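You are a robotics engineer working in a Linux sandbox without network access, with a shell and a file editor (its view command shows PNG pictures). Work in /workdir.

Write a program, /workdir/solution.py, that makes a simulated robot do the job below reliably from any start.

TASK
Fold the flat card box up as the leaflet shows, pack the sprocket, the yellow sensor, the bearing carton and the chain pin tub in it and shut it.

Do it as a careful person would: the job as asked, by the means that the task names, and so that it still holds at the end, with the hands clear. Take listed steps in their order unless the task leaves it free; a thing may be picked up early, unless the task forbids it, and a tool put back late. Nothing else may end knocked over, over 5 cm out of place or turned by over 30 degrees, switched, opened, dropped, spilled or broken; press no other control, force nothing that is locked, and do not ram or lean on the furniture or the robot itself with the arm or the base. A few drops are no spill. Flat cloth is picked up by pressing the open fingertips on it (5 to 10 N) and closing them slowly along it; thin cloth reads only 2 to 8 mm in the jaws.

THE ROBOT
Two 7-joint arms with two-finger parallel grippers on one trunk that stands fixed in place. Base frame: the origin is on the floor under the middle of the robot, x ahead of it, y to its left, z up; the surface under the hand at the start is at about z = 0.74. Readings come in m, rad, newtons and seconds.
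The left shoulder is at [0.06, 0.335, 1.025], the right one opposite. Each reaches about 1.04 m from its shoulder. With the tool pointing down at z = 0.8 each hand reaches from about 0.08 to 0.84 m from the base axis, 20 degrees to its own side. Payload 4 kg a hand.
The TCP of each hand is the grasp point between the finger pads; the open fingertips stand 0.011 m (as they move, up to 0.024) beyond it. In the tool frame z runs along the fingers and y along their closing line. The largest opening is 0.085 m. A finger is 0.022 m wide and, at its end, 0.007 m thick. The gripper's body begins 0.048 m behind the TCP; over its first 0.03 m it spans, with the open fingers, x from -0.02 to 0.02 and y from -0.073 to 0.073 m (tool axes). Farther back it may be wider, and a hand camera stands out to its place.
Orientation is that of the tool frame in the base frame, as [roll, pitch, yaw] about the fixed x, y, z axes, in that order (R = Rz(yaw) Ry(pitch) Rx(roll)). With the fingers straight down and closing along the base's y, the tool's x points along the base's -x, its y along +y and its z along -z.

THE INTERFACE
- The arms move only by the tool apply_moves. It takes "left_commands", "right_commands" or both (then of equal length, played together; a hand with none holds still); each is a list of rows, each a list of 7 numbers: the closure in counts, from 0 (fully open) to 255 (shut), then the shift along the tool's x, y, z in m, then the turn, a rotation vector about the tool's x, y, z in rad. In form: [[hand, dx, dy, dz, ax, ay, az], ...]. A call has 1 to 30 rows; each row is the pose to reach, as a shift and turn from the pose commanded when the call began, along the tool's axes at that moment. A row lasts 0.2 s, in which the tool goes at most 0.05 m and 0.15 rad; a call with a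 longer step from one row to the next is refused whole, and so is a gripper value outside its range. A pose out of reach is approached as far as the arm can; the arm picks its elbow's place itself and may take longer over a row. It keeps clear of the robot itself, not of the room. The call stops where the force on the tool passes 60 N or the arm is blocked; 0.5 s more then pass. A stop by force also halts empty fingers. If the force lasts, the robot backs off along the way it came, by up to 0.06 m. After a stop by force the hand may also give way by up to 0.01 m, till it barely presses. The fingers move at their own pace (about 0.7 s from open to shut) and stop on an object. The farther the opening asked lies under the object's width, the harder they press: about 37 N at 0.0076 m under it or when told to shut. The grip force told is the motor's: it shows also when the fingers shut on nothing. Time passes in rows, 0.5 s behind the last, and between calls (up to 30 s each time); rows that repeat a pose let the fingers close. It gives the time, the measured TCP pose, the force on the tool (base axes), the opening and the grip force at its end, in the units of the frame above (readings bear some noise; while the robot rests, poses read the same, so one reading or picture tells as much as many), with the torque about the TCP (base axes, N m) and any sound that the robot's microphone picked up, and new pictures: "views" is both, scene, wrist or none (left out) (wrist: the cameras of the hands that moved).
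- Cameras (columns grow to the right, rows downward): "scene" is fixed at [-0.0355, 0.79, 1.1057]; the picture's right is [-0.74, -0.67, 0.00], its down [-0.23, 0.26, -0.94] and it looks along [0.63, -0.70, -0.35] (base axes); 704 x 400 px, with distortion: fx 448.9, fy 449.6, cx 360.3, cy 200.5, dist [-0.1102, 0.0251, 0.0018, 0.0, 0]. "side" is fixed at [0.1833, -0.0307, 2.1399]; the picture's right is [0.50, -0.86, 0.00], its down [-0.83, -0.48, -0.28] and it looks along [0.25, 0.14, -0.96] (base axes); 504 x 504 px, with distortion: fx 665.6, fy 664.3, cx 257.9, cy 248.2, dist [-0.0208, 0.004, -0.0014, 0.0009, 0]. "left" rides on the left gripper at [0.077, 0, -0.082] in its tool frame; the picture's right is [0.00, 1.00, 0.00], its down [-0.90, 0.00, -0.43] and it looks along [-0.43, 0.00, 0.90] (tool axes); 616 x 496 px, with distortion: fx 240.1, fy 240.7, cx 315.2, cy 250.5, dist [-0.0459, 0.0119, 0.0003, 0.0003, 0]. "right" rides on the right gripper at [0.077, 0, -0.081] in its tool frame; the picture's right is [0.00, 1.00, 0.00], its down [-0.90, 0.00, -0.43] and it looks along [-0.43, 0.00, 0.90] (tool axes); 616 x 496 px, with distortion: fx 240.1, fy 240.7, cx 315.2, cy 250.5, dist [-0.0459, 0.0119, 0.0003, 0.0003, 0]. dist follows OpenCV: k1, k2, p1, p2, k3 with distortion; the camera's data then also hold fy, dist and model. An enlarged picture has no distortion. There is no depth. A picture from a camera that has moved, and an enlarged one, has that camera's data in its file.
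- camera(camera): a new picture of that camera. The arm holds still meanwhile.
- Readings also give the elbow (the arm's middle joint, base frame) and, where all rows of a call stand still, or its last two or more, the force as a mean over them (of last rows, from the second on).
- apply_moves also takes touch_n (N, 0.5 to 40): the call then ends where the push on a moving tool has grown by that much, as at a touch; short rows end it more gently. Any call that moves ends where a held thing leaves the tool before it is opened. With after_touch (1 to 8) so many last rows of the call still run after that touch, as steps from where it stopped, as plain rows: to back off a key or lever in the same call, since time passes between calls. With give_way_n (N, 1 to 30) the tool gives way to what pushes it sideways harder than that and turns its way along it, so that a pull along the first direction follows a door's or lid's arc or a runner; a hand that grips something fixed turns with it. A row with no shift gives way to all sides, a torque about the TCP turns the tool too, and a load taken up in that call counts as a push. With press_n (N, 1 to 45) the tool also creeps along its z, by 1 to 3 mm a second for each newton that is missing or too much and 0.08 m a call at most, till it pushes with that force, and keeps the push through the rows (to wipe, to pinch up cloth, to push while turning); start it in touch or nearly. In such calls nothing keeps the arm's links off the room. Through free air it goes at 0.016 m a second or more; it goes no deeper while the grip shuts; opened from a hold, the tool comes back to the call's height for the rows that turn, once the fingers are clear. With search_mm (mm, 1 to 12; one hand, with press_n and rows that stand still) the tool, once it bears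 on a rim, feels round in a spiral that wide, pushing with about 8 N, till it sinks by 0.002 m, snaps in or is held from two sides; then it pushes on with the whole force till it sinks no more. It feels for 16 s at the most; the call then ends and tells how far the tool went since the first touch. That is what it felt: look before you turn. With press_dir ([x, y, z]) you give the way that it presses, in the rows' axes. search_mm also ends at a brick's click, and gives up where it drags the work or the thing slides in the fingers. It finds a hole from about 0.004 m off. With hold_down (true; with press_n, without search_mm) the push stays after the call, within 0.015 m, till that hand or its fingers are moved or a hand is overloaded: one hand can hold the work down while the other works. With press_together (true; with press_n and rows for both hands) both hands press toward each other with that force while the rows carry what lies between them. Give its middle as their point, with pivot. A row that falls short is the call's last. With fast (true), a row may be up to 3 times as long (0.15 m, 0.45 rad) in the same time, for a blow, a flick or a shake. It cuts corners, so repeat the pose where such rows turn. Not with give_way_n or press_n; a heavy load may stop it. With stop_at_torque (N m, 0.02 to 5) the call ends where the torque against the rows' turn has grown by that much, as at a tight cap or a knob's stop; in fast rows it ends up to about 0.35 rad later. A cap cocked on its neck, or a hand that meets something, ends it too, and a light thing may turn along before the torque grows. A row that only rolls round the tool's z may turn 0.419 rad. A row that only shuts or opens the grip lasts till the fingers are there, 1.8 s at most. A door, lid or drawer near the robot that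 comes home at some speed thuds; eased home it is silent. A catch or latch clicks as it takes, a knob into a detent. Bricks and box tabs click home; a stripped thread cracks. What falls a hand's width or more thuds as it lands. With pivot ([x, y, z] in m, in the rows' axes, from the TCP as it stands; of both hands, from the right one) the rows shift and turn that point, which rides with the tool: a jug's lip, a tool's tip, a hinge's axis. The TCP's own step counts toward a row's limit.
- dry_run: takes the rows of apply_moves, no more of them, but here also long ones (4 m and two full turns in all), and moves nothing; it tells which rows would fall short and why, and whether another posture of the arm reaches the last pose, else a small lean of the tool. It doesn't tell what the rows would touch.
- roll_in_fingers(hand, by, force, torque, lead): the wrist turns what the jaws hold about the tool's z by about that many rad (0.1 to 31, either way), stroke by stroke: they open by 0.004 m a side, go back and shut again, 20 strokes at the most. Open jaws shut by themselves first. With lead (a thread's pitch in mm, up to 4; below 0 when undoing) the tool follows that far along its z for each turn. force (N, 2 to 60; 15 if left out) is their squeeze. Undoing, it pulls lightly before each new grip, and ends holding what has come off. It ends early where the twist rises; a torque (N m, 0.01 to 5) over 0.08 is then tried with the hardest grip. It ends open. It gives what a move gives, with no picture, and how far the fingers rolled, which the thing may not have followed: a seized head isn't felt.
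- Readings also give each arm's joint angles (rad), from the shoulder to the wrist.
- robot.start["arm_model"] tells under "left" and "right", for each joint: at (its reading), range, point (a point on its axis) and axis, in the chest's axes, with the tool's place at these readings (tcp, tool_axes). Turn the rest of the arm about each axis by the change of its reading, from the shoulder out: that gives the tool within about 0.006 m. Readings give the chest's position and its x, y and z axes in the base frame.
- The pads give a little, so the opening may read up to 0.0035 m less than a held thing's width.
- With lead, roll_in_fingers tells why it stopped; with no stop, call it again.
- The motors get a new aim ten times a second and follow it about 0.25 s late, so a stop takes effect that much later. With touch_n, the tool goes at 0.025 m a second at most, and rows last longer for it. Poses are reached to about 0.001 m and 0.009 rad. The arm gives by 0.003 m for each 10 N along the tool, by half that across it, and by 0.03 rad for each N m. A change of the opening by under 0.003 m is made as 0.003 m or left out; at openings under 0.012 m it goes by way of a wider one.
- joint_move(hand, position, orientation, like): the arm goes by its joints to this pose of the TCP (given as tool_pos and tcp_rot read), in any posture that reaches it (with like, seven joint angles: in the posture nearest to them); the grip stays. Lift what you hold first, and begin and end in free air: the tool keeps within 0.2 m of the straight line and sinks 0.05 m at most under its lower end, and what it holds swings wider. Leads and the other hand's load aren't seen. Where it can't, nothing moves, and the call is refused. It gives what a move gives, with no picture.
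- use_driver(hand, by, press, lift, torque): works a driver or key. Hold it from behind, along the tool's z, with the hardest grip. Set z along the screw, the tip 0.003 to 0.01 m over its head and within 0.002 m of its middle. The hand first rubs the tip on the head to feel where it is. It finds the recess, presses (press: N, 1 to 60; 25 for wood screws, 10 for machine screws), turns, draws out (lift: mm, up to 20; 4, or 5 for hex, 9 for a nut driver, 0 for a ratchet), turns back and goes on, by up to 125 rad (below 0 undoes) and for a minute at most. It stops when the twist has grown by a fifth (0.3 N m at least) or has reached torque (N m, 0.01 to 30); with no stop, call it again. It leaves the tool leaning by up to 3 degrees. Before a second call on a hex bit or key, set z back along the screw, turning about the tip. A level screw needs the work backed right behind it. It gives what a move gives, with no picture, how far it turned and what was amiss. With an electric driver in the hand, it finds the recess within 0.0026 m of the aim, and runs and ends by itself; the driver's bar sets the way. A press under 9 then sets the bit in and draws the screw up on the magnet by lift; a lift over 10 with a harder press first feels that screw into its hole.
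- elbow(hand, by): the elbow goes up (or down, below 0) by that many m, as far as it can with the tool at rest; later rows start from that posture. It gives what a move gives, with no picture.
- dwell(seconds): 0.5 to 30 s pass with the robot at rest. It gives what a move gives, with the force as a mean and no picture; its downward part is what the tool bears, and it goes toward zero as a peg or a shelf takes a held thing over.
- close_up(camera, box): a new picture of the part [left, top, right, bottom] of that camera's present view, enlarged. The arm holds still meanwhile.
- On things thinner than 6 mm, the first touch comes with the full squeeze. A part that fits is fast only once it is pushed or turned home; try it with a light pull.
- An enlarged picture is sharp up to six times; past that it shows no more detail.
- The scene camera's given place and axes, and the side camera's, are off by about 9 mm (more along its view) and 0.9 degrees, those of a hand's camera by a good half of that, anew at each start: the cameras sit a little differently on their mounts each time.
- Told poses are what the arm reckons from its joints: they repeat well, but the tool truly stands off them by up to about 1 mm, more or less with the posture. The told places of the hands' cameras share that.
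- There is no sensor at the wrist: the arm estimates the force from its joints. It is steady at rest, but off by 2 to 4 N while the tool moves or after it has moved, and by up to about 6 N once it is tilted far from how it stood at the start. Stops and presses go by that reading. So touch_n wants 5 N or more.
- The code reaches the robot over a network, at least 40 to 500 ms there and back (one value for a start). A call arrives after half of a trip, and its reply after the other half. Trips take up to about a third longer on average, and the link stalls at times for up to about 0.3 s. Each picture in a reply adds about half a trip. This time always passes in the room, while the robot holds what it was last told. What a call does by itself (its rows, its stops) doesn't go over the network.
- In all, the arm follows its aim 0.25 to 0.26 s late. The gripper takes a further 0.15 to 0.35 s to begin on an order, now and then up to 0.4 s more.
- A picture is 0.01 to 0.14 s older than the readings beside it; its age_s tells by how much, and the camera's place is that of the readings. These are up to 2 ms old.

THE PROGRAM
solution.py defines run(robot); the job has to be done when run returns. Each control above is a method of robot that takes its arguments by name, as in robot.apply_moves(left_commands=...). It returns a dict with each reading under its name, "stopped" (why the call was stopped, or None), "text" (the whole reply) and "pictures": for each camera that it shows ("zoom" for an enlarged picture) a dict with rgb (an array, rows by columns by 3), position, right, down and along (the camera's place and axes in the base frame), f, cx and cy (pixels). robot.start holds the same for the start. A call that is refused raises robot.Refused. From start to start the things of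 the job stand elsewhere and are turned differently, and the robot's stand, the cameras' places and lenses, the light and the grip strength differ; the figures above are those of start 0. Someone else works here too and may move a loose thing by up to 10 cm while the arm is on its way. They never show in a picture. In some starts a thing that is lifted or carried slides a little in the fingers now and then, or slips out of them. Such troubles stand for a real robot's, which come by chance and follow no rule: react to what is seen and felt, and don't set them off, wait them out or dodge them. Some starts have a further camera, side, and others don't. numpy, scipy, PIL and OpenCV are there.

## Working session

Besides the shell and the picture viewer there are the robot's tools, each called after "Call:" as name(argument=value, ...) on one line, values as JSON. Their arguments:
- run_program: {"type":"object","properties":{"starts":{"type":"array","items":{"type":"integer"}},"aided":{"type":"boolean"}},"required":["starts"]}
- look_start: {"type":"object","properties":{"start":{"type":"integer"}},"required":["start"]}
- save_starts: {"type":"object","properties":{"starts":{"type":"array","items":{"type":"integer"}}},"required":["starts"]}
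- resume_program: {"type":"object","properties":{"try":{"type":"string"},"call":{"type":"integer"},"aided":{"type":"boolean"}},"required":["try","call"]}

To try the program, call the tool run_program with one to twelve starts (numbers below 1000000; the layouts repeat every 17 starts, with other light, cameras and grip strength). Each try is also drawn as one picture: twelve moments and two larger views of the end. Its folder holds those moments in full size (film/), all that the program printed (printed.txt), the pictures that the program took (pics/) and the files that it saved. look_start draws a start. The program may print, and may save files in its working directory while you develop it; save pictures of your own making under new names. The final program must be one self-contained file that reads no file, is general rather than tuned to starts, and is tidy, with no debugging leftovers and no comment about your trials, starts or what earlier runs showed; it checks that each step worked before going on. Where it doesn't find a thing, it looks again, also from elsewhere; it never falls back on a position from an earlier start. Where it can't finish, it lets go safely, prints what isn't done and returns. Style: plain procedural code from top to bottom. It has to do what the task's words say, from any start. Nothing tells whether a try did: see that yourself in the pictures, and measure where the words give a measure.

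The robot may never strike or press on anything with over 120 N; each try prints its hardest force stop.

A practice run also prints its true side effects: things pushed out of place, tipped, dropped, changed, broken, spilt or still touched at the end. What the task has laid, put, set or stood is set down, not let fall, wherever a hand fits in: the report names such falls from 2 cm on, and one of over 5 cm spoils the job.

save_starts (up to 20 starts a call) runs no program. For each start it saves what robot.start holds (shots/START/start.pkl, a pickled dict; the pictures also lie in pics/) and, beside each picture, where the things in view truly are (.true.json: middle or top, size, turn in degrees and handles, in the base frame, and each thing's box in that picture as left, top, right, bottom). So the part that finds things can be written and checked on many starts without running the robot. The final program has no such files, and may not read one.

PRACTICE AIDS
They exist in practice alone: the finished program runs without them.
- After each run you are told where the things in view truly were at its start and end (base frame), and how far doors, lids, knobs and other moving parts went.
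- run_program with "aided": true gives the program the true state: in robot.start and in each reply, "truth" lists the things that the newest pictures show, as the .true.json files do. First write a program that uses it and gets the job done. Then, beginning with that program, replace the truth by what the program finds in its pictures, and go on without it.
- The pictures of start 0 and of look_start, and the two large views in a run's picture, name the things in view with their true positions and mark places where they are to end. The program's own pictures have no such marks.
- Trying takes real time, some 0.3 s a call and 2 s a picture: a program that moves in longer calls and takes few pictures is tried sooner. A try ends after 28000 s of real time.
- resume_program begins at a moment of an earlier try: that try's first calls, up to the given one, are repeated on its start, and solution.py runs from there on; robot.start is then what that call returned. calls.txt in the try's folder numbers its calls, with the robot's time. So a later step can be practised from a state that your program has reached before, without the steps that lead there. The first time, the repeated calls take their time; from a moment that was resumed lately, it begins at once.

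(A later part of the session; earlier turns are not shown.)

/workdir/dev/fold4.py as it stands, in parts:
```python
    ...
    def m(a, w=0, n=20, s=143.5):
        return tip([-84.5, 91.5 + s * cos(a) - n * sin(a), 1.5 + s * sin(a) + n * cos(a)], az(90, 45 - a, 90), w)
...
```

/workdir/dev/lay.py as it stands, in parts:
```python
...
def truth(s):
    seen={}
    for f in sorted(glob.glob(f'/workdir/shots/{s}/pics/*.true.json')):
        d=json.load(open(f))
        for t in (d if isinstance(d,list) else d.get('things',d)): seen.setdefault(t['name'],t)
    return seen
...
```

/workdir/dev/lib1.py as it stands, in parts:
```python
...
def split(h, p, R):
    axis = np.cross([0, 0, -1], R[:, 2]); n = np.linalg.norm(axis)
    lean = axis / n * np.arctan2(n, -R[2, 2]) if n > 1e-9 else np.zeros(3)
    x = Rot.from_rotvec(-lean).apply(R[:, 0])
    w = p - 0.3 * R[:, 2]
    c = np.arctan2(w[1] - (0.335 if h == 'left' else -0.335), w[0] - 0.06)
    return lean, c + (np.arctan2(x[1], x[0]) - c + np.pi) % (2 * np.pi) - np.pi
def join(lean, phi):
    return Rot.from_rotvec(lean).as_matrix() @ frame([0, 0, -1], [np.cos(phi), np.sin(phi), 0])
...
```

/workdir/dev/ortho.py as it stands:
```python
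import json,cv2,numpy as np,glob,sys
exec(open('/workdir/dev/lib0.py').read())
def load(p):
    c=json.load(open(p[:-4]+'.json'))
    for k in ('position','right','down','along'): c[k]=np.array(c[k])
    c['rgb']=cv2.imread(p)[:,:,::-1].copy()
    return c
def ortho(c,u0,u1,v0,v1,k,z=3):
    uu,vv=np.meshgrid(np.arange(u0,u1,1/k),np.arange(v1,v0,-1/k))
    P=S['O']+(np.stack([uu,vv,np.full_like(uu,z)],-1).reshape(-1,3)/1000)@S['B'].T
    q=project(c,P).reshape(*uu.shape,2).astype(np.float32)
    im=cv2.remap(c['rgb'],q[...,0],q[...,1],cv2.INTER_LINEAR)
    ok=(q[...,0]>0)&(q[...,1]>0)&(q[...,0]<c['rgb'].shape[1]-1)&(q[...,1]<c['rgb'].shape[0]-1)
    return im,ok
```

```bash
cd /workdir; python3 - <<'E'
import json
d=json.load(open('shots/4/pics/000_scene.true.json'))
for t in (d if isinstance(d,list) else d.get('things',d)): print(json.dumps(t)[:420])
E
ls runs/033*/ ; ls runs/033*/film
```

```text
{"name": "flat card box", "centre": [0.468, 0.154, 0.741], "size": [0.183, 0.183, 0.003], "yaw": -9.0, "tilt": 0, "foot_top_z": [0.74, 0.743], "box": [303, 196, 407, 255]}
{"name": "sprocket", "centre": [0.304, -0.171, 0.752], "size": [0.052, 0.053, 0.024], "yaw": 46.0, "tilt": 0, "foot_top_z": [0.74, 0.764], "box": [433, 162, 452, 175]}
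{"name": "flat card box inside", "top": [0.468, 0.156, 0.743], "size": [0.156, 0.146], "yaw": -9.0}
{"name": "yellow sensor", "centre": [0.442, -0.372, 0.75], "size": [0.032, 0.063, 0.021], "yaw": -66.0, "tilt": 0, "foot_top_z": [0.74, 0.761], "box": [398, 133, 418, 143]}
{"name": "bearing carton", "centre": [0.439, -0.1, 0.75], "size": [0.052, 0.052, 0.02], "yaw": -109.0, "tilt": 0, "foot_top_z": [0.74, 0.76], "box": [380, 165, 404, 182]}
{"name": "chain pin tub", "centre": [0.403, -0.204, 0.753], "size": [0.048, 0.048, 0.027], "yaw": 39.0, "tilt": 0, "foot_top_z": [0.74, 0.767], "box": [403, 151, 419, 166]}
{"name": "flat card box right side", "centre": [0.583, 0.137, 0.741], "moves": "turns", "axis": [-0.15, -0.99, 0.0], "pivot": [0.559, 0.141, 0.741], "now": 0.0, "shut_open": [90.0, 0.0], "box": [286, 193, 338, 234]}
{"name": "flat card box right front ear", "centre": [0.565, 0.021, 0.741], "handles": [[0.557, -0.001, 0.741]], "moves": "turns", "axis": [-0.99, 0.15, 0.0], "pivot": [0.57, 0.05, 0.741], "now": -0.0, "shut_open": [90.0, 0.0], "box": [323, 184, 348, 197]}
{"name": "flat card box front wall", "centre": [0.451, 0.04, 0.741], "moves": "turns", "axis": [-0.99, 0.15, 0.0], "pivot": [0.455, 0.064, 0.741], "now": -0.0, "shut_open": [90.0, 0.0], "box": [340, 188, 414, 212]}
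{"name": "leaflet", "centre": [0.767, 0.11, 0.873], "size": [0.42, 0.193, 0.265], "yaw": -92.0, "tilt": 0, "foot_top_z": [0.74, 1.005], "box": [155, 74, 318, 251]}
{"name": "flat card box wall top", "centre": [0.447, 0.013, 0.741], "moves": "turns", "axis": [-0.99, 0.15, 0.0], "pivot": [0.447, 0.016, 0.741], "now": -0.0, "shut_open": [90.0, 0.0], "box": [349, 187, 413, 201]}
{"name": "flat card box right back ear", "centre": [0.599, 0.251, 0.741], "handles": [[0.598, 0.272, 0.741]], "moves": "turns", "axis": [0.99, -0.15, 0.0], "pivot": [0.596, 0.224, 0.741], "now": 0.0, "shut_open": [90.0, 0.0], "box": [277, 228, 302, 247]}
{"name": "flat card box back wall", "centre": [0.485, 0.269, 0.741], "moves": "turns", "axis": [0.99, -0.15, 0.0], "pivot": [0.482, 0.245, 0.741], "now": -0.0, "shut_open": [90.0, 0.0], "box": [291, 234, 379, 270]}
{"name": "flat card box inner wall", "centre": [0.443, -0.014, 0.741], "handles": [[0.441, -0.029, 0.741]], "moves": "turns", "axis": [-0.99, 0.15, 0.0], "pivot": [0.446, 0.01, 0.741], "now": 0.0, "shut_open": [90.0, 0.0], "box": [350, 179, 417, 201]}
{"name": "flat card box left side", "centre": [0.354, 0.172, 0.741], "moves": "turns", "axis": [0.15, 0.99, 0.0], "pivot": [0.378, 0.168, 0.741], "now": 0.0, "shut_open": [90.0, 0.0], "box": [380, 212, 426, 260]}
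{"name": "flat card box left front ear", "centre": [0.336, 0.055, 0.741], "handles": [[0.343, 0.031, 0.741]], "moves": "turns", "axis": [-0.99, 0.15, 0.0], "pivot": [0.34, 0.084, 0.741], "now": -0.0, "shut_open": [90.0, 0.0], "box": [408, 201, 429, 216]}
calls.txt
film
film.png
log.txt
pics
printed.txt
solution.py
00_358s.png
01_378s.png
02_424s.png
03_448s.png
04_467s.png
05_481s.png
06_486s.png
07_490s.png
08_495s.png
09_502s.png
10_534s.png
11_534s.png
```

View /workdir/tmp/lay.png

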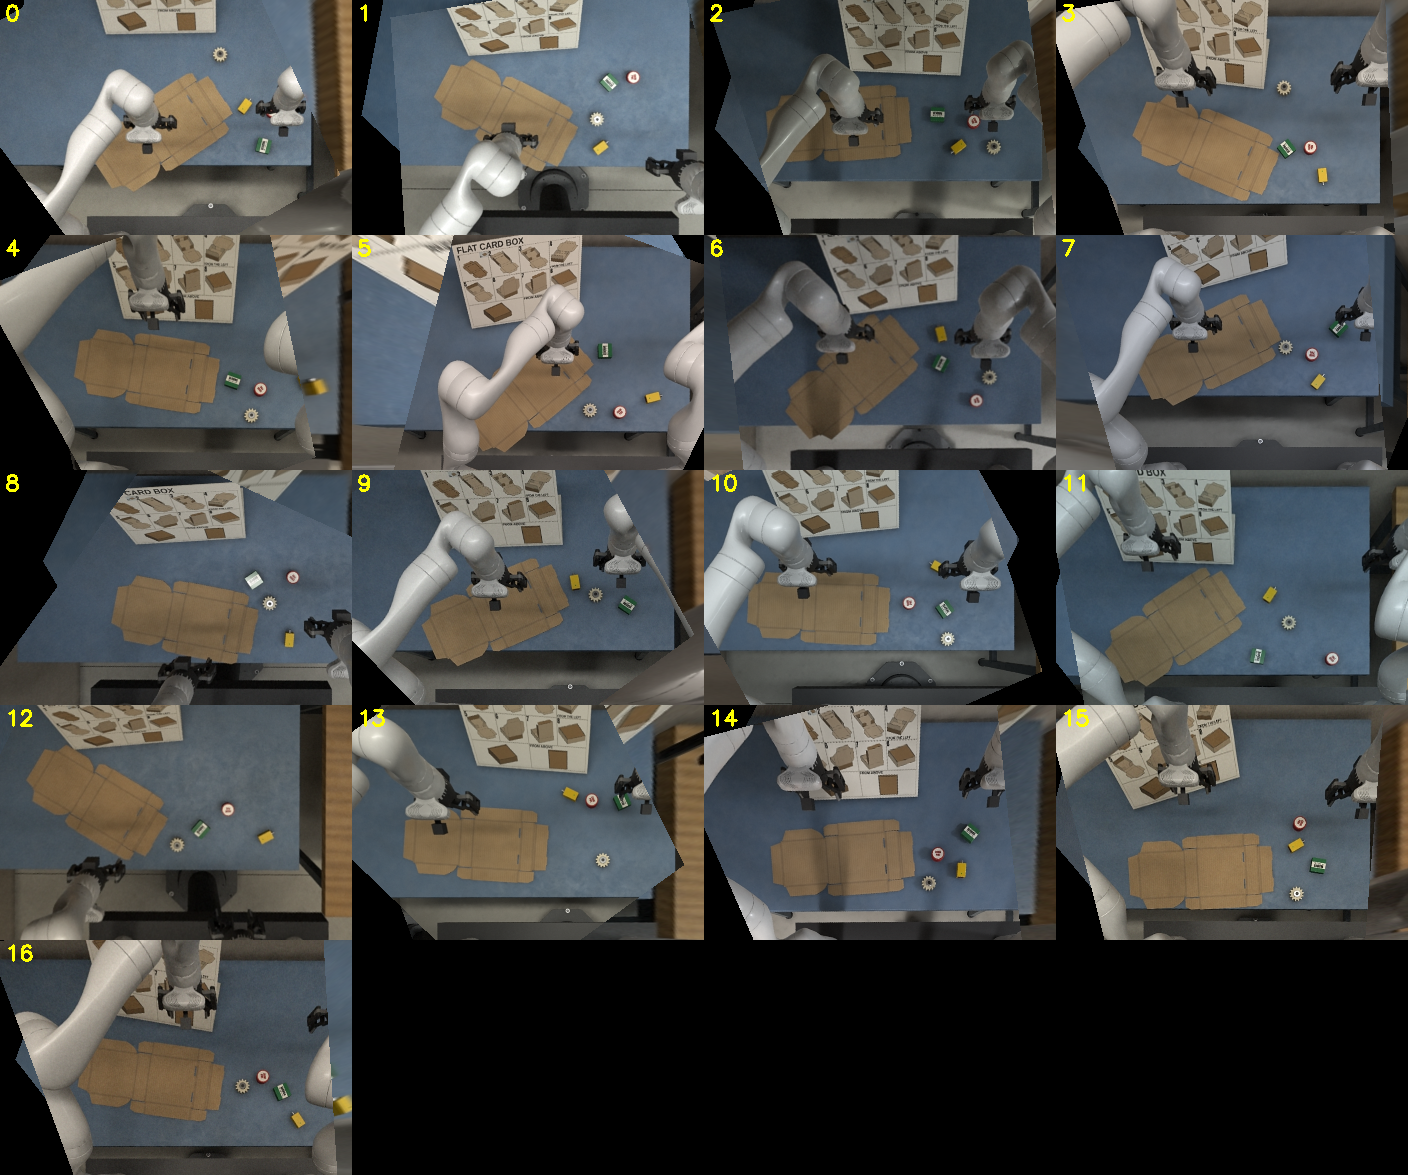

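```bash
cd /workdir; ls -d runs/*/ | wc -l; cat runs/033*/calls.txt | head -5; ls runs/033*/pics | head -30; python3 -c "
import cv2,scipy,numpy;print(cv2.__version__,scipy.__version__,numpy.__version__)"; df -h /workdir | tail -1; du -sh runs
```

```text
32
1 0.1 s camera
2 8.8 s joint_move
3 15.7 s joint_move
4 17.5 s apply_moves
5 19.6 s apply_moves
271_right.json
271_right.png
271_scene.json
271_scene.png
272_scene.json
272_scene.png
276_side.json
276_side.png
278_side.json
278_side.png
279_scene.json
279_scene.png
280_scene.json
280_scene.png
281_zoom.json
281_zoom.png
284_side.json
284_side.png
285_scene.json
285_scene.png
286_zoom.json
286_zoom.png
288_side.json
288_side.png
289_scene.json
289_scene.png
290_zoom.json
290_zoom.png
292_side.json
292_side.png
4.12.0 1.16.1 2.3.5
/dev/vda        252G  2.0G   80G   3% /
335M	runs
```

```bash
cd /workdir; python3 - <<'E'
import sys,pickle,numpy as np
sys.path.insert(0,'dev')
from lay import truth
for s in range(0,57,3):
    T=truth(s); d=pickle.load(open(f'shots/{s}/start.pkl','rb'))
    b=T['flat card box']
    print(s,b['foot_top_z'],b['centre'],d['left_tool_pos'],d['right_tool_pos'],list(d['pictures']),round(d['pictures']['left']['f']),d['pictures']['left']['rgb'].shape,np.round(d['pictures']['scene']['position'],2), d['chest position'])
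print(d.keys()); print(d['pictures']['left'].keys()); print(d['text'][:600])
E
grep -h "STOPPED\|says" runs/*/log.txt | sed 's/#[0-9]* //; s/[0-9.]\+/N/g' | sort | uniq -c | sort -rn | head -20
```

```text
0 [0.74, 0.743] [0.524, 0.112, 0.741] [0.4332, 0.1544, 1.0539] [0.4945, -0.2258, 0.9869] ['scene', 'right', 'left', 'side'] 240 (496, 616, 3) [-0.04  0.79  1.11] [-0.0001, 0.0001, 1.0249]
3 [0.74, 0.743] [0.399, 0.15, 0.741] [0.5057, 0.1989, 0.998] [0.4843, -0.2466, 1.0508] ['scene', 'right', 'left', 'side'] 240 (496, 616, 3) [-0.12  0.86  1.05] [0.0, -0.0, 1.0249]
6 [0.74, 0.743] [0.491, 0.168, 0.741] [0.5198, 0.1567, 0.9852] [0.4992, -0.2138, 1.0094] ['scene', 'right', 'left', 'side'] 240 (496, 616, 3) [ 0.16 -0.81  1.05] [-0.0, -0.0001, 1.0246]
9 [0.74, 0.743] [0.483, 0.163, 0.741] [0.4429, 0.123, 1.0527] [0.5007, -0.2118, 1.0605] ['scene', 'right', 'left', 'side'] 240 (496, 616, 3) [-0.05  0.81  1.23] [-0.0001, -0.0002, 1.0248]
12 [0.74, 0.743] [0.586, 0.368, 0.741] [0.5049, 0.327, 1.0163] [0.3733, -0.0485, 1.0427] ['scene', 'right', 'left', 'side'] 240 (496, 616, 3) [-0.17  0.86  1.21] [-0.0, 0.0001, 1.0249]
15 [0.74, 0.743] [0.351, 0.165, 0.741] [0.5271, 0.2355, 0.9861] [0.4998, -0.2136, 0.9715] ['scene', 'right', 'left', 'side'] 240 (496, 616, 3) [-0.05  0.87  1.12] [0.0001, -0.0001, 1.0247]
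18 [0.74, 0.743] [0.525, 0.14, 0.741] [0.4982, 0.2175, 0.9894] [0.4765, -0.2612, 1.0365] ['scene', 'right', 'left', 'side'] 240 (496, 616, 3) [ 0.12 -1.05  1.32] [-0.0001, 0.0002, 1.0248]
21 [0.74, 0.743] [0.468, 0.154, 0.741] [0.5311, 0.115, 1.0053] [0.487, -0.2409, 1.0235] ['scene', 'right', 'left', 'side'] 240 (496, 616, 3) [-0.    0.85  1.17] [0.0, 0.0001, 1.0249]
24 [0.74, 0.743] [0.564, 0.136, 0.741] [0.5199, 0.1579, 0.9965] [0.4992, -0.2146, 1.04] ['scene', 'right', 'left', 'side'] 240 (496, 616, 3) [ 0.42 -0.81  1.2 ] [0.0, -0.0001, 1.0248]
27 [0.74, 0.743] [0.475, 0.281, 0.741] [0.4821, 0.3606, 1.071] [0.4401, -0.1342, 1.0807] ['scene', 'right', 'left', 'side'] 240 (496, 616, 3) [-0.01  0.92  1.14] [0.0, -0.0001, 1.0251]
30 [0.74, 0.743] [0.46, 0.235, 0.741] [0.511, 0.1852, 1.029] [0.5, -0.2141, 1.0081] ['scene', 'right', 'left', 'side'] 240 (496, 616, 3) [0.05 0.96 1.1 ] [-0.0, -0.0, 1.0248]
33 [0.74, 0.743] [0.459, 0.134, 0.741] [0.4495, 0.098, 1.0728] [0.4889, -0.399, 1.0789] ['scene', 'right', 'left', 'side'] 240 (496, 616, 3) [0.06 0.84 1.27] [-0.0001, 0.0002, 1.0248]
36 [0.74, 0.743] [0.527, 0.2, 0.741] [0.5281, 0.1298, 1.0244] [0.5103, -0.353, 1.0289] ['scene', 'right', 'left', 'side'] 240 (496, 616, 3) [-0.02  0.89  1.09] [0.0001, 0.0001, 1.025]
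39 [0.74, 0.743] [0.459, 0.078, 0.741] [0.5296, 0.1212, 0.9838] [0.5013, -0.3771, 1.0207] ['scene', 'right', 'left', 'side'] 240 (496, 616, 3) [ 0.35 -0.9   1.08] [-0.0001, 0.0001, 1.0246]
42 [0.74, 0.743] [0.418, 0.024, 0.741] [0.5434, 0.0152, 1.0777] [0.4802, -0.4028, 0.9973] ['scene', 'right', 'left', 'side'] 240 (496, 616, 3) [0.21 0.81 1.18] [-0.0, -0.0001, 1.0247]
45 [0.74, 0.743] [0.431, 0.281, 0.741] [0.5137, 0.3851, 1.003] [0.4988, -0.3352, 1.0028] ['scene', 'right', 'left', 'side'] 240 (496, 616, 3) [ 0.08 -0.78  1.08] [-0.0002, 0.0, 1.0248]
48 [0.74, 0.743] [0.411, 0.2, 0.741] [0.4801, 0.2547, 1.0665] [0.5202, -0.2622, 0.9803] ['scene', 'right', 'left', 'side'] 240 (496, 616, 3) [0.09 0.97 1.14] [-0.0001, 0.0, 1.0248]
51 [0.74, 0.743] [0.524, 0.112, 0.741] [0.5049, 0.2006, 1.0413] [0.4738, -0.2661, 1.0605] ['scene', 'right', 'left', 'side'] 240 (496, 616, 3) [0.18 0.93 1.08] [0.0, -0.0001, 1.0246]
54 [0.74, 0.743] [0.399, 0.15, 0.741] [0.4388, 0.1368, 1.0697] [0.4868, -0.2416, 1.0759] ['scene', 'right', 'left', 'side'] 240 (496, 616, 3) [-0.02  0.92  1.06] [-0.0001, 0.0, 1.0249]
dict_keys(['stopped', 'text', 'clock', 'left_tool_pos', 'left_tcp_rot', 'left_force', 'left_torque', 'left_grip_width', 'left_grip_force', 'left_joint angles', 'left_elbow', 'right_tool_pos', 'right_tcp_rot', 'right_force', 'right_torque', 'right_grip_width', 'right_grip_force', 'right_joint angles', 'right_elbow', 'chest position', 'chest axes', 'pictures', 'arm_model'])
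dict_keys(['position', 'right', 'down', 'along', 'f', 'cx', 'cy', 'fy', 'dist', 'model', 'age_s', 'rgb'])
clock: 0.0
left_tool_pos: [0.4388, 0.1368, 1.0697]
left_tcp_rot: [3.142, 0.0, -3.14]
left_force: [0.0, 0.0, 0.0]
left_torque: [0.0, 0.0, 0.0]
left_grip_width: 0.0852
left_grip_force: 0.0
left_joint angles: [-0.042, 0.363, -0.744, 1.435, 0.244, 1.438, 2.438]
left_elbow: [0.2051, 0.3428, 1.4201]
right_tool_pos: [0.4868, -0.2416, 1.0759]
right_tcp_rot: [3.141, 0.002, 3.14]
right_force: [0.0, 0.0, 0.0]
right_torque: [0.0, 0.0, 0.0]
right_grip_width: 0.0852
right_grip_force: 0.1
right_joint angles: [-0.496, 0.541, -1.199, 1.379, 0.501, 1.55, 2.48]
right_elbow: [0.2419, -0.4391, 1.3891]
chest positi
      2   STOPPED stopped in row N (right hand): the held thing left the tool; the commanded pose is now the measured 
      2   STOPPED stopped in row N (left hand): the force on the tool changed by as much
      1   STOPPED stopped in row N (right hand): the force on the tool changed by as muc
      1    says: left hand out of reach, approached as far as the arm can: row N (row N: the arm would meet the other arm; short by N m and N rad)
      1    says: heard: click, click
```

```bash
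cd /workdir; cat > dev/p1_arm.py <<'E'
"""Fold a flat card box, pack four parts in it and shut it.

Lengths are in mm and angles in degrees. Places are given in the box's frame: its origin is on
the table under the middle of the box's floor, v points to the lid, u to the right of that and z up.
A pose is (place of the TCP, rotation matrix, opening of the jaws) in the robot's base frame.
"""
import re

import cv2
import numpy as np
from scipy.optimize import least_squares
from scipy.spatial.transform import Rotation

HANDS = ('left', 'right')
UP = np.array([0.0, 0.0, 1.0])
TABLE = 740.0
SHOULDER = {'left': np.array([60.0, 335.0, 1025.0]), 'right': np.array([60.0, -335.0, 1025.0])}
ARM_SPAN = 690      # farthest that the wrist is taken from the shoulder
HAND_LENGTH = 334   # from the wrist to the shut fingertips
OPEN = 85
CLEAR = 90          # height at which the fingertips pass over the walls

state = {}


# ---------------------------------------------------------------- geometry

def vec(*values):
    return np.array(values, float)


def sin(angle):
    return np.sin(np.radians(angle))


def cos(angle):
    return np.cos(np.radians(angle))


def heading(direction):
    return np.degrees(np.arctan2(direction[1], direction[0]))


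def turn(axis, angle):
    return Rotation.from_rotvec(np.radians(angle) * np.asarray(axis, float)).as_matrix()


def set_frame(x, y, yaw):
    state['frame'] = vec(x, y, yaw)


def axes():
    return turn(UP, state['frame'][2])


def to_base(place):
    return vec(*state['frame'][:2], TABLE) + np.asarray(place, float) @ axes().T


def to_box(place):
    return (np.asarray(place, float) - vec(*state['frame'][:2], TABLE)) @ axes()


def aim(spin=0.0, lean=0.0, toward=0.0):
    """Fingers down with the camera at heading `spin`, then leant so that the wrist goes to heading `toward`."""
    down = np.column_stack([[cos(spin), sin(spin), 0], [sin(spin), -cos(spin), 0], -UP])
    return turn([-sin(toward), cos(toward), 0], lean) @ down


def finger_length(opening):
    """How far the fingertips stand beyond the TCP."""
    return 24.0 - 0.935 * (56.94 - np.sqrt(57.15 ** 2 - (opening / 2 - 4.9) ** 2))


def tip(place, rotation, opening=0, pad=None):
    """The pose with the middle between the fingertips at `place`, or the tip of the pad that faces along `pad`."""
    side = 0 if pad is None else np.sign(rotation[:, 1] @ pad)
    offset = side * opening / 2 * rotation[:, 1] - finger_length(opening) * rotation[:, 2]
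    return to_base(np.asarray(place, float) + offset), axes() @ rotation, opening


def reaching(hand, place, spin=0.0, least=0):
    """An aim that leans toward the hand's shoulder as far as it takes to reach `place`."""
    shoulder = to_box(SHOULDER[hand])
    toward = heading(shoulder - place)
    for lean in range(least, 46, 3):
        rotation = aim(spin, lean, toward)
        if np.linalg.norm(place - HAND_LENGTH * rotation[:, 2] - shoulder) < ARM_SPAN:
            break
    return rotation


# ---------------------------------------------------------------- the arms

def call(control, **arguments):
    reply = getattr(state['robot'], control)(**arguments)
    if 'clock' in reply:
        state['reading'] = reply
    return reply


def gap(hand):
    return 1000 * state['reading'][hand + '_grip_width']


def measured(hand):
    reading = state['reading']
    return 1000 * vec(*reading[hand + '_tool_pos']), Rotation.from_euler('xyz', reading[hand + '_tcp_rot']).as_matrix()


def sync(hand):
    """Take the measured pose as the one from which the next rows count."""
    state[hand] = (*measured(hand), state[hand][2])


def fingertips(hand):
    place, rotation = measured(hand)
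    return to_box(place + finger_length(state[hand][2]) * rotation[:, 2])


def shifted(hand, shift=(0, 0, 0), opening=None):
    place, rotation, present = state[hand]
    return place + axes() @ vec(*shift), rotation, present if opening is None else opening


def lean_and_spin(hand, place, rotation):
    """Split a rotation so that the spin is counted from the arm's own heading and never winds the wrist up."""
    axis = np.cross(-UP, rotation[:, 2])
    lean = axis / max(np.linalg.norm(axis), 1e-9) * np.arctan2(np.linalg.norm(axis), -rotation[2, 2])
    spin = heading(Rotation.from_rotvec(-lean).apply(rotation[:, 0]))
    middle = heading(place - 300 * rotation[:, 2] - SHOULDER[hand])
    return lean, middle + (spin - middle + 180) % 360 - 180


def in_steps(hand, way, step):
    """Poses at most `step` and 8 degrees apart that take the fingertips straight through those of `way`."""
    start, poses = state[hand], []
    for end in way:
        (lean0, spin0), (lean1, spin1) = lean_and_spin(hand, *start[:2]), lean_and_spin(hand, *end[:2])
        tip0, tip1 = (pose[0] + 24 * pose[1][:, 2] for pose in (start, end))
        angle = np.hypot(np.degrees(np.linalg.norm(lean1 - lean0)), spin1 - spin0)
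        count = max(1, int(np.ceil(max(np.linalg.norm(end[0] - start[0]) / step, angle / 7.8) - 1e-6)))
        for part in np.arange(1, count + 1) / count:
            lean, spin = lean0 + (lean1 - lean0) * part, spin0 + (spin1 - spin0) * part
            rotation = Rotation.from_rotvec(lean).as_matrix() @ aim(spin)
            poses.append((tip0 + (tip1 - tip0) * part - 24 * rotation[:, 2], rotation, end[2]))
        start = end
    return poses


def play(poses, **options):
    """One call of apply_moves, with a list of poses for each hand that moves."""
    for hand in poses:
        start, frame, _ = state[hand]
        options[hand + '_commands'] = [
            [int(round(255 * (1 - min(opening, OPEN) / OPEN))), *(frame.T @ (place - start) / 1000).tolist(),
             *Rotation.from_matrix(frame.T @ rotation).as_rotvec().tolist()] for place, rotation, opening in poses[hand]]
    reply = call('apply_moves', views='none', **options)
    short = 'out of reach' in reply['text']
    for hand in poses:
        state[hand] = poses[hand][-1]
        if reply['stopped'] or short or 'press_n' in options:
            sync(hand)
    return reply


def move(hand, way, step=40, **options):
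    """Take one hand through the poses of `way`. A stop ends the move only where a touch was asked for."""
    poses = in_steps(hand, way, step)
    while poses:
        part, poses = poses[:30], poses[30:]
        reply = play({hand: part}, **options)
        stop = reply['stopped']
        if stop and 'held thing' in stop:
            row = int(re.search(r'row (\d+)', stop).group(1))
            poses = in_steps(hand, part[min(row, len(part) - 1):] + poses, 1.1 * step)
        elif stop and 'touch_n' in options:
            break
        elif stop or np.linalg.norm(state[hand][0] - part[-1][0]) > 15 and 'press_n' not in options:
            raise RuntimeError(f'the {hand} hand could not finish a move ({stop or "out of reach"})')
    return reply


def press(hand, force, direction, way, **options):
    """Follow `way` while the hand pushes along `direction`."""
    along = state[hand][1].T @ axes() @ direction
    return move(hand, way, press_n=force, press_dir=along.tolist(), **options)


def grip(hand, opening):
    move(hand, [shifted(hand, opening=opening)])


def wait(seconds):
    call('dwell', seconds=seconds)


def rise(hand, height=CLEAR):
    """Go straight up. A hand that has been pressing is aimed deeper than it stands, so this may take two moves."""
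    for _ in range(2):
        lack = height - fingertips(hand)[2]
        if lack > 5:
            move(hand, [shifted(hand, lack * UP)])
            sync(hand)


def get_ready():
    """Bring both arms into a posture from which the wrists can spin either way."""
    stands = {'left': ([0.42, 0.25, 1.0], [0.18, 0.2, -0.04, 1.79, 0.01, 1.15, -0.22]),
              'right': ([0.42, -0.2, 1.0], [0.3, 0.23, -0.06, 1.75, 0.01, 1.16, -0.36])}
    leftward = measured('left')[0][1] + measured('right')[0][1] > 0
    for hand in HANDS[::-1] if leftward else HANDS:
        call('joint_move', hand=hand, position=stands[hand][0], orientation=[np.pi, 0, 0], like=stands[hand][1])
        sync(hand)


def begin(robot):
    state.clear()
    state.update(robot=robot, reading=robot.start, mount={hand: np.zeros(6) for hand in HANDS}, angles={})
    set_frame(0, 0, 0)
    for hand in HANDS:
        state[hand] = (*measured(hand), OPEN)

E
cat > dev/probe.py <<'E'

# ================================================================ DEV PROBE
import pickle as _pk, time as _tm
np.set_printoptions(precision=1, suppress=True, linewidth=200)
_LOG = open('log.txt', 'w', buffering=1)
P = {'n': 0, 'truth': {}, 'fresh': {}, 'pics': []}
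def log(*a): print(*a, file=_LOG)
_call0 = call
def call(control, **arguments):
    r = _call0(control, **arguments)
    P['n'] += 1
    for t in r.get('truth') or []:
        n = t['name'].replace('flat card box ', ''); P['truth'][n] = t; P['fresh'][n] = P['n']
    extra = [l for l in r['text'].split('\n') if l.strip() and not l.startswith(('left_', 'right_', 'left joints', 'right joints', 'chest', 'clock', 'truth'))]
    if extra and control not in ('camera', 'close_up', 'dwell'): log('   #%d says:' % P['n'], ' '.join(extra)[:220])
    return r
def keep(tag, **kw):
    P['pics'].append(dict(tag=tag, n=P['n'], truth={k: v for k, v in P['truth'].items()}, fresh=dict(P['fresh']), **kw))
    _pk.dump(P['pics'], open('meta.pkl', 'wb'))
E
cat > dev/c1.py <<'E'
def snap(hand, tag):
    c = call('camera', camera=hand)['pictures'][hand]
    keep(tag, hand=hand, cam={k: v for k, v in c.items() if k != 'rgb'})
def run(robot):
    begin(robot); get_ready()
    for x in (330, 590):
        for hand, y in (('left', 300), ('right', -180)):
            move(hand, [tip([x, y, 280], aim(), OPEN)]); snap(hand, 'survey')
    b = P['truth']['flat card box']
    set_frame(1000 * b['centre'][0], 1000 * b['centre'][1], 0)
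    T = dict(P['truth'])
    for hand, other, dy, away in (('left', 'right', 60, -330), ('right', 'left', -20, 520)):
        move(other, [tip(to_box([380, away, 990]), aim(), OPEN)])
        for spin, dx, dv in ((0, -40, 0), (80, 0, -30), (-75, 0, 60)):
            p = to_base([dx, dy + dv, 150]); d = p - SHOULDER[hand]; r = np.hypot(*d[:2])
            p[:2] = SHOULDER[hand][:2] + d[:2] * min(1, 640 / r)
            move(hand, [tip(to_box(p), aim(spin), OPEN)]); snap(hand, 'calib')
    for n in ('sprocket', 'yellow sensor', 'bearing carton', 'chain pin tub'):
        p = to_box(1000 * vec(*T[n]['centre'])); p[2] = 75; p[0] -= 50
        move('right', [tip(p, reaching('right', p), OPEN)]); snap('right', n)
E
./mk p1_arm probe c1
```

```text
ok
```

Call:
run_program(starts=[17,22,29], aided=true)

```text
start 17: the program ran to its end; ended at 62 s after 32 calls; force stops 0; side effects: none; picture: runs/036_start17/film.png
truly, at the start (base frame, m): flat card box middle [0.524, 0.112, 0.741], turned 34.0 degrees; sprocket middle [0.779, -0.047, 0.752], turned 47.0 degrees; flat card box inside top [0.523, 0.113, 0.743], turned 34.0 degrees; yellow sensor middle [0.587, -0.145, 0.75], turned -126.0 degrees; bearing carton middle [0.432, -0.214, 0.75], turned -14.0 degrees; chain pin tub middle [0.562, -0.245, 0.753], turned -176.0 degrees; flat card box back wall middle [0.46, 0.208, 0.741], turned to -0.0 degrees (shut 90.0, open 0.0); flat card box left front ear middle [0.492, -0.05, 0.741], turned to -0.0 degrees (shut 90.0, open 0.0); flat card box left back ear middle [0.364, 0.144, 0.741], turned to 0.0 degrees (shut 90.0, open 0.0); flat card box left side middle [0.427, 0.048, 0.741], turned to 0.0 degrees (shut 90.0, open 0.0); flat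 card box lid middle [0.398, 0.3, 0.741], turned to -0.0 degrees (shut 90.0, open 0.0); flat card box left lid wing middle [0.309, 0.244, 0.741], turned to 0.0 degrees (shut 90.0, open 0.0); flat card box right back ear middle [0.556, 0.271, 0.741], turned to 0.0 degrees (shut 90.0, open 0.0); flat card box inner wall middle [0.618, -0.03, 0.741], turned to 0.0 degrees (shut 90.0, open 0.0); flat card box wall top middle [0.603, -0.008, 0.741], turned to -0.0 degrees (shut 90.0, open 0.0); flat card box right side middle [0.62, 0.176, 0.741], turned to 0.0 degrees (shut 90.0, open 0.0)
truly, at the end (base frame, m): flat card box middle [0.524, 0.112, 0.741], turned 34.0 degrees; sprocket middle [0.779, -0.047, 0.752], turned 47.0 degrees; flat card box inside top [0.523, 0.113, 0.743], turned 34.0 degrees; yellow sensor middle [0.587, -0.145, 0.75], turned -126.0 degrees; bearing carton middle [0.432, -0.214, 0.75], turned -14.0 degrees; chain pin tub middle [0.562, -0.245, 0.753], turned -176.0 degrees; flat card box left front ear middle [0.492, -0.05, 0.741], turned to -0.0 degrees (shut 90.0, open 0.0); flat card box inner wall middle [0.618, -0.03, 0.741], turned to 0.0 degrees (shut 90.0, open 0.0); flat card box wall top middle [0.603, -0.008, 0.741], turned to -0.0 degrees (shut 90.0, open 0.0); flat card box front wall middle [0.588, 0.015, 0.741], turned to -0.0 degrees (shut 90.0, open 0.0); flat card box lid flap middle [0.34, 0.388, 0.741], turned to 0.0 degrees (shut 90.0, open 0.0); flat card box left side middle [0.427, 0.048, 0.741], turned to 0.0 degrees (shut 90.0, open 0.0); flat card box right lid wing middle [0.485, 0.361, 0.741], turned to 0.0 degrees (shut 90.0, open 0.0); flat card box lid middle [0.398, 0.3, 0.741], turned to -0.0 degrees (shut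 90.0, open 0.0); flat card box right front ear middle [0.685, 0.078, 0.741], turned to -0.0 degrees (shut 90.0, open 0.0); flat card box left lid wing middle [0.309, 0.244, 0.741], turned to 0.0 degrees (shut 90.0, open 0.0)
truly, parts that move: flat card box back wall turns from 90 (shut) to 0 (open) degrees: -0 at the start, -0 to -0 on the way, -0 at the end; flat card box left front ear turns from 90 (shut) to 0 (open) degrees: -0 at the start, -0 to -0 on the way, -0 at the end; flat card box left back ear turns from 90 (shut) to 0 (open) degrees: 0 at the start, 0 to 0 on the way, 0 at the end; flat card box left side turns from 90 (shut) to 0 (open) degrees: 0 at the start, 0 to 0 on the way, 0 at the end; flat card box lid turns from 90 (shut) to 0 (open) degrees: -0 at the start, -0 to -0 on the way, -0 at the end; flat card box left lid wing turns from 90 (shut) to 0 (open) degrees: 0 at the start, 0 to 0 on the way, 0 at the end; flat card box right back ear turns from 90 (shut) to 0 (open) degrees: 0 at the start, 0 to 0 on the way, 0 at the end; flat card box inner wall turns from 90 (shut) to 0 (open) degrees: 0 at the start, 0 to 0 on the way, 0 at the end

start 22: the program ran to its end; ended at 60 s after 32 calls; force stops 0; side effects: none; picture: runs/036_start22/film.png
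truly, at the start (base frame, m): flat card box middle [0.459, 0.078, 0.741], turned 40.0 degrees; sprocket middle [0.337, -0.108, 0.752], turned 111.0 degrees; flat card box inside top [0.458, 0.079, 0.743], turned 40.0 degrees; yellow sensor middle [0.39, -0.355, 0.75], turned -165.0 degrees; bearing carton middle [0.567, -0.165, 0.75], turned 2.0 degrees; chain pin tub middle [0.33, -0.222, 0.753], turned -44.0 degrees; flat card box back wall middle [0.384, 0.167, 0.741], turned to -0.0 degrees (shut 90.0, open 0.0); flat card box right side middle [0.548, 0.153, 0.741], turned to 0.0 degrees (shut 90.0, open 0.0); flat card box left side middle [0.371, 0.004, 0.741], turned to 0.0 degrees (shut 90.0, open 0.0); flat card box front wall middle [0.534, -0.01, 0.741], turned to -0.0 degrees (shut 90.0, open 0.0); flat card box right back ear middle [0.473, 0.241, 0.741], turned to 0.0 degrees (shut 90.0, open 0.0); flat card box left back ear middle [0.297, 0.092, 0.741], turned to 0.0 degrees (shut 90.0, open 0.0); flat card box wall top middle [0.551, -0.031, 0.741], turned to -0.0 degrees (shut 90.0, open 0.0); flat card box right front ear middle [0.623, 0.063, 0.741], turned to -0.0 degrees (shut 90.0, open 0.0); flat card box left front ear middle [0.447, -0.086, 0.741], turned to -0.0 degrees (shut 90.0, open 0.0); flat card box inner wall middle [0.569, -0.052, 0.741], turned to 0.0 degrees (shut 90.0, open 0.0)
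truly, at the end (base frame, m): flat card box middle [0.459, 0.078, 0.741], turned 40.0 degrees; sprocket middle [0.337, -0.108, 0.752], turned 111.0 degrees; flat card box inside top [0.458, 0.079, 0.743], turned 40.0 degrees; yellow sensor middle [0.39, -0.355, 0.75], turned -165.0 degrees; bearing carton middle [0.567, -0.165, 0.75], turned 2.0 degrees; chain pin tub middle [0.33, -0.222, 0.753], turned -44.0 degrees; flat card box left front ear middle [0.447, -0.086, 0.741], turned to -0.0 degrees (shut 90.0, open 0.0); flat card box left side middle [0.371, 0.004, 0.741], turned to 0.0 degrees (shut 90.0, open 0.0); flat card box left back ear middle [0.297, 0.092, 0.741], turned to 0.0 degrees (shut 90.0, open 0.0); flat card box right lid wing middle [0.392, 0.322, 0.741], turned to 0.0 degrees (shut 90.0, open 0.0); flat card box front wall middle [0.534, -0.01, 0.741], turned to -0.0 degrees (shut 90.0, open 0.0); flat card box wall top middle [0.551, -0.031, 0.741], turned to -0.0 degrees (shut 90.0, open 0.0); flat card box inner wall middle [0.569, -0.052, 0.741], turned to 0.0 degrees (shut 90.0, open 0.0); flat card box lid flap middle [0.245, 0.332, 0.741], turned to 0.0 degrees (shut 90.0, open 0.0); flat card box lid middle [0.313, 0.251, 0.741], turned to -0.0 degrees (shut 90.0, open 0.0); flat card box right back ear middle [0.473, 0.241, 0.741], turned to 0.0 degrees (shut 90.0, open 0.0)
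truly, parts that move: flat card box back wall turns from 90 (shut) to 0 (open) degrees: -0 at the start, -0 to -0 on the way, -0 at the end; flat card box right side turns from 90 (shut) to 0 (open) degrees: 0 at the start, 0 to 0 on the way, 0 at the end; flat card box left side turns from 90 (shut) to 0 (open) degrees: 0 at the start, 0 to 0 on the way, 0 at the end; flat card box front wall turns from 90 (shut) to 0 (open) degrees: -0 at the start, -0 to -0 on the way, -0 at the end; flat card box right back ear turns from 90 (shut) to 0 (open) degrees: 0 at the start, 0 to 0 on the way, 0 at the end; flat card box left back ear turns from 90 (shut) to 0 (open) degrees: 0 at the start, 0 to 0 on the way, 0 at the end; flat card box wall top turns from 90 (shut) to 0 (open) degrees: -0 at the start, -0 to -0 on the way, -0 at the end; flat card box right front ear turns from 90 (shut) to 0 (open) degrees: -0 at the start, -0 to -0 on the way, -0 at the end

start 29: the program ran to its end; ended at 61 s after 32 calls; force stops 0; side effects: none; picture: runs/036_start29/film.png
truly, at the start (base frame, m): flat card box middle [0.586, 0.368, 0.741], turned -31.0 degrees; sprocket middle [0.463, 0.122, 0.752], turned -173.0 degrees; flat card box inside top [0.587, 0.369, 0.743], turned -31.0 degrees; yellow sensor middle [0.497, -0.22, 0.75], turned -152.0 degrees; bearing carton middle [0.522, 0.033, 0.75], turned -41.0 degrees; chain pin tub middle [0.601, -0.07, 0.753], turned 93.0 degrees; flat card box left side middle [0.487, 0.427, 0.741], turned to 0.0 degrees (shut 90.0, open 0.0); flat card box back wall middle [0.645, 0.467, 0.741], turned to -0.0 degrees (shut 90.0, open 0.0); flat card box left back ear middle [0.546, 0.526, 0.741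], turned to 0.0 degrees (shut 90.0, open 0.0); flat card box front wall middle [0.527, 0.269, 0.741], turned to -0.0 degrees (shut 90.0, open 0.0); flat card box right side middle [0.685, 0.309, 0.741], turned to 0.0 degrees (shut 90.0, open 0.0); flat card box left front ear middle [0.427, 0.326, 0.741], turned to -0.0 degrees (shut 90.0, open 0.0); flat card box wall top middle [0.513, 0.245, 0.741], turned to -0.0 degrees (shut 90.0, open 0.0); flat card box right back ear middle [0.744, 0.408, 0.741], turned to 0.0 degrees (shut 90.0, open 0.0); flat card box inner wall middle [0.499, 0.222, 0.741], turned to 0.0 degrees (shut 90.0, open 0.0); flat card box lid middle [0.702, 0.562, 0.741], turned to 0.0 degrees (shut 90.0, open 0.0)
truly, at the end (base frame, m): flat card box middle [0.586, 0.368, 0.741], turned -31.0 degrees; sprocket middle [0.463, 0.122, 0.752], turned -173.0 degrees; flat card box inside top [0.587, 0.369, 0.743], turned -31.0 degrees; yellow sensor middle [0.497, -0.22, 0.75], turned -152.0 degrees; bearing carton middle [0.522, 0.033, 0.75], turned -41.0 degrees; chain pin tub middle [0.601, -0.07, 0.753], turned 93.0 degrees; flat card box left side middle [0.487, 0.427, 0.741], turned to 0.0 degrees (shut 90.0, open 0.0); flat card box right front ear middle [0.625, 0.208, 0.741], turned to -0.0 degrees (shut 90.0, open 0.0); flat card box left back ear middle [0.546, 0.526, 0.741], turned to 0.0 degrees (shut 90.0, open 0.0); flat card box inner wall middle [0.499, 0.222, 0.741], turned to 0.0 degrees (shut 90.0, open 0.0); flat card box left front ear middle [0.427, 0.326, 0.741], turned to -0.0 degrees (shut 90.0, open 0.0); flat card box wall top middle [0.513, 0.245, 0.741], turned to -0.0 degrees (shut 90.0, open 0.0); flat card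 box front wall middle [0.527, 0.269, 0.741], turned to -0.0 degrees (shut 90.0, open 0.0); flat card box left lid wing middle [0.613, 0.619, 0.741], turned to 0.0 degrees (shut 90.0, open 0.0); flat card box back wall middle [0.645, 0.467, 0.741], turned to -0.0 degrees (shut 90.0, open 0.0); flat card box right side middle [0.685, 0.309, 0.741], turned to 0.0 degrees (shut 90.0, open 0.0)
truly, parts that move: flat card box left side turns from 90 (shut) to 0 (open) degrees: 0 at the start, 0 to 0 on the way, 0 at the end; flat card box back wall turns from 90 (shut) to 0 (open) degrees: -0 at the start, -0 to -0 on the way, -0 at the end; flat card box left back ear turns from 90 (shut) to 0 (open) degrees: 0 at the start, 0 to 0 on the way, 0 at the end; flat card box front wall turns from 90 (shut) to 0 (open) degrees: -0 at the start, -0 to -0 on the way, -0 at the end; flat card box right side turns from 90 (shut) to 0 (open) degrees: 0 at the start, 0 to 0 on the way, 0 at the end; flat card box left front ear turns from 90 (shut) to 0 (open) degrees: -0 at the start, -0 to -0 on the way, -0 at the end; flat card box wall top turns from 90 (shut) to 0 (open) degrees: -0 at the start, -0 to -0 on the way, -0 at the end; flat card box right back ear turns from 90 (shut) to 0 (open) degrees: 0 at the start, 0 to 0 on the way, 0 at the end
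```

```bash
cd /workdir; cat > tile <<'E'
#!/usr/bin/env python3
import sys,glob,cv2,numpy as np
# tile cols width files...
c=int(sys.argv[1]); w=int(sys.argv[2]); fs=sys.argv[3:]
ims=[]
for f in fs:
    im=cv2.imread(f); k=w/im.shape[1]; im=cv2.resize(im,None,fx=k,fy=k,interpolation=cv2.INTER_AREA)
    cv2.putText(im,f.split('/')[-1][:-4],(4,14),0,0.45,(0,255,255),1); ims.append(im[:,:w])
H=max(i.shape[0] for i in ims); ims=[cv2.copyMakeBorder(i,0,H-i.shape[0],0,w-i.shape[1],0) for i in ims]
while len(ims)%c: ims.append(np.zeros_like(ims[0]))
cv2.imwrite('/workdir/tmp/m.png',np.vstack([np.hstack(ims[i:i+c]) for i in range(0,len(ims),c)]))
E
chmod +x tile; ls runs/036_start22/pics | grep png | tr '\n' ' '; cat runs/036_start*/log.txt; ./tile 4 400 $(ls runs/036_start22/pics/0[0-9][0-9]_*.png | grep -v /000_)
```

```text
000_left.png 000_right.png 000_scene.png 000_side.png 006_left.png 008_right.png 011_left.png 013_right.png 017_left.png 019_left.png 022_left.png 026_right.png 028_right.png 031_right.png 033_right.png 036_right.png 038_right.png 041_right.png 
```

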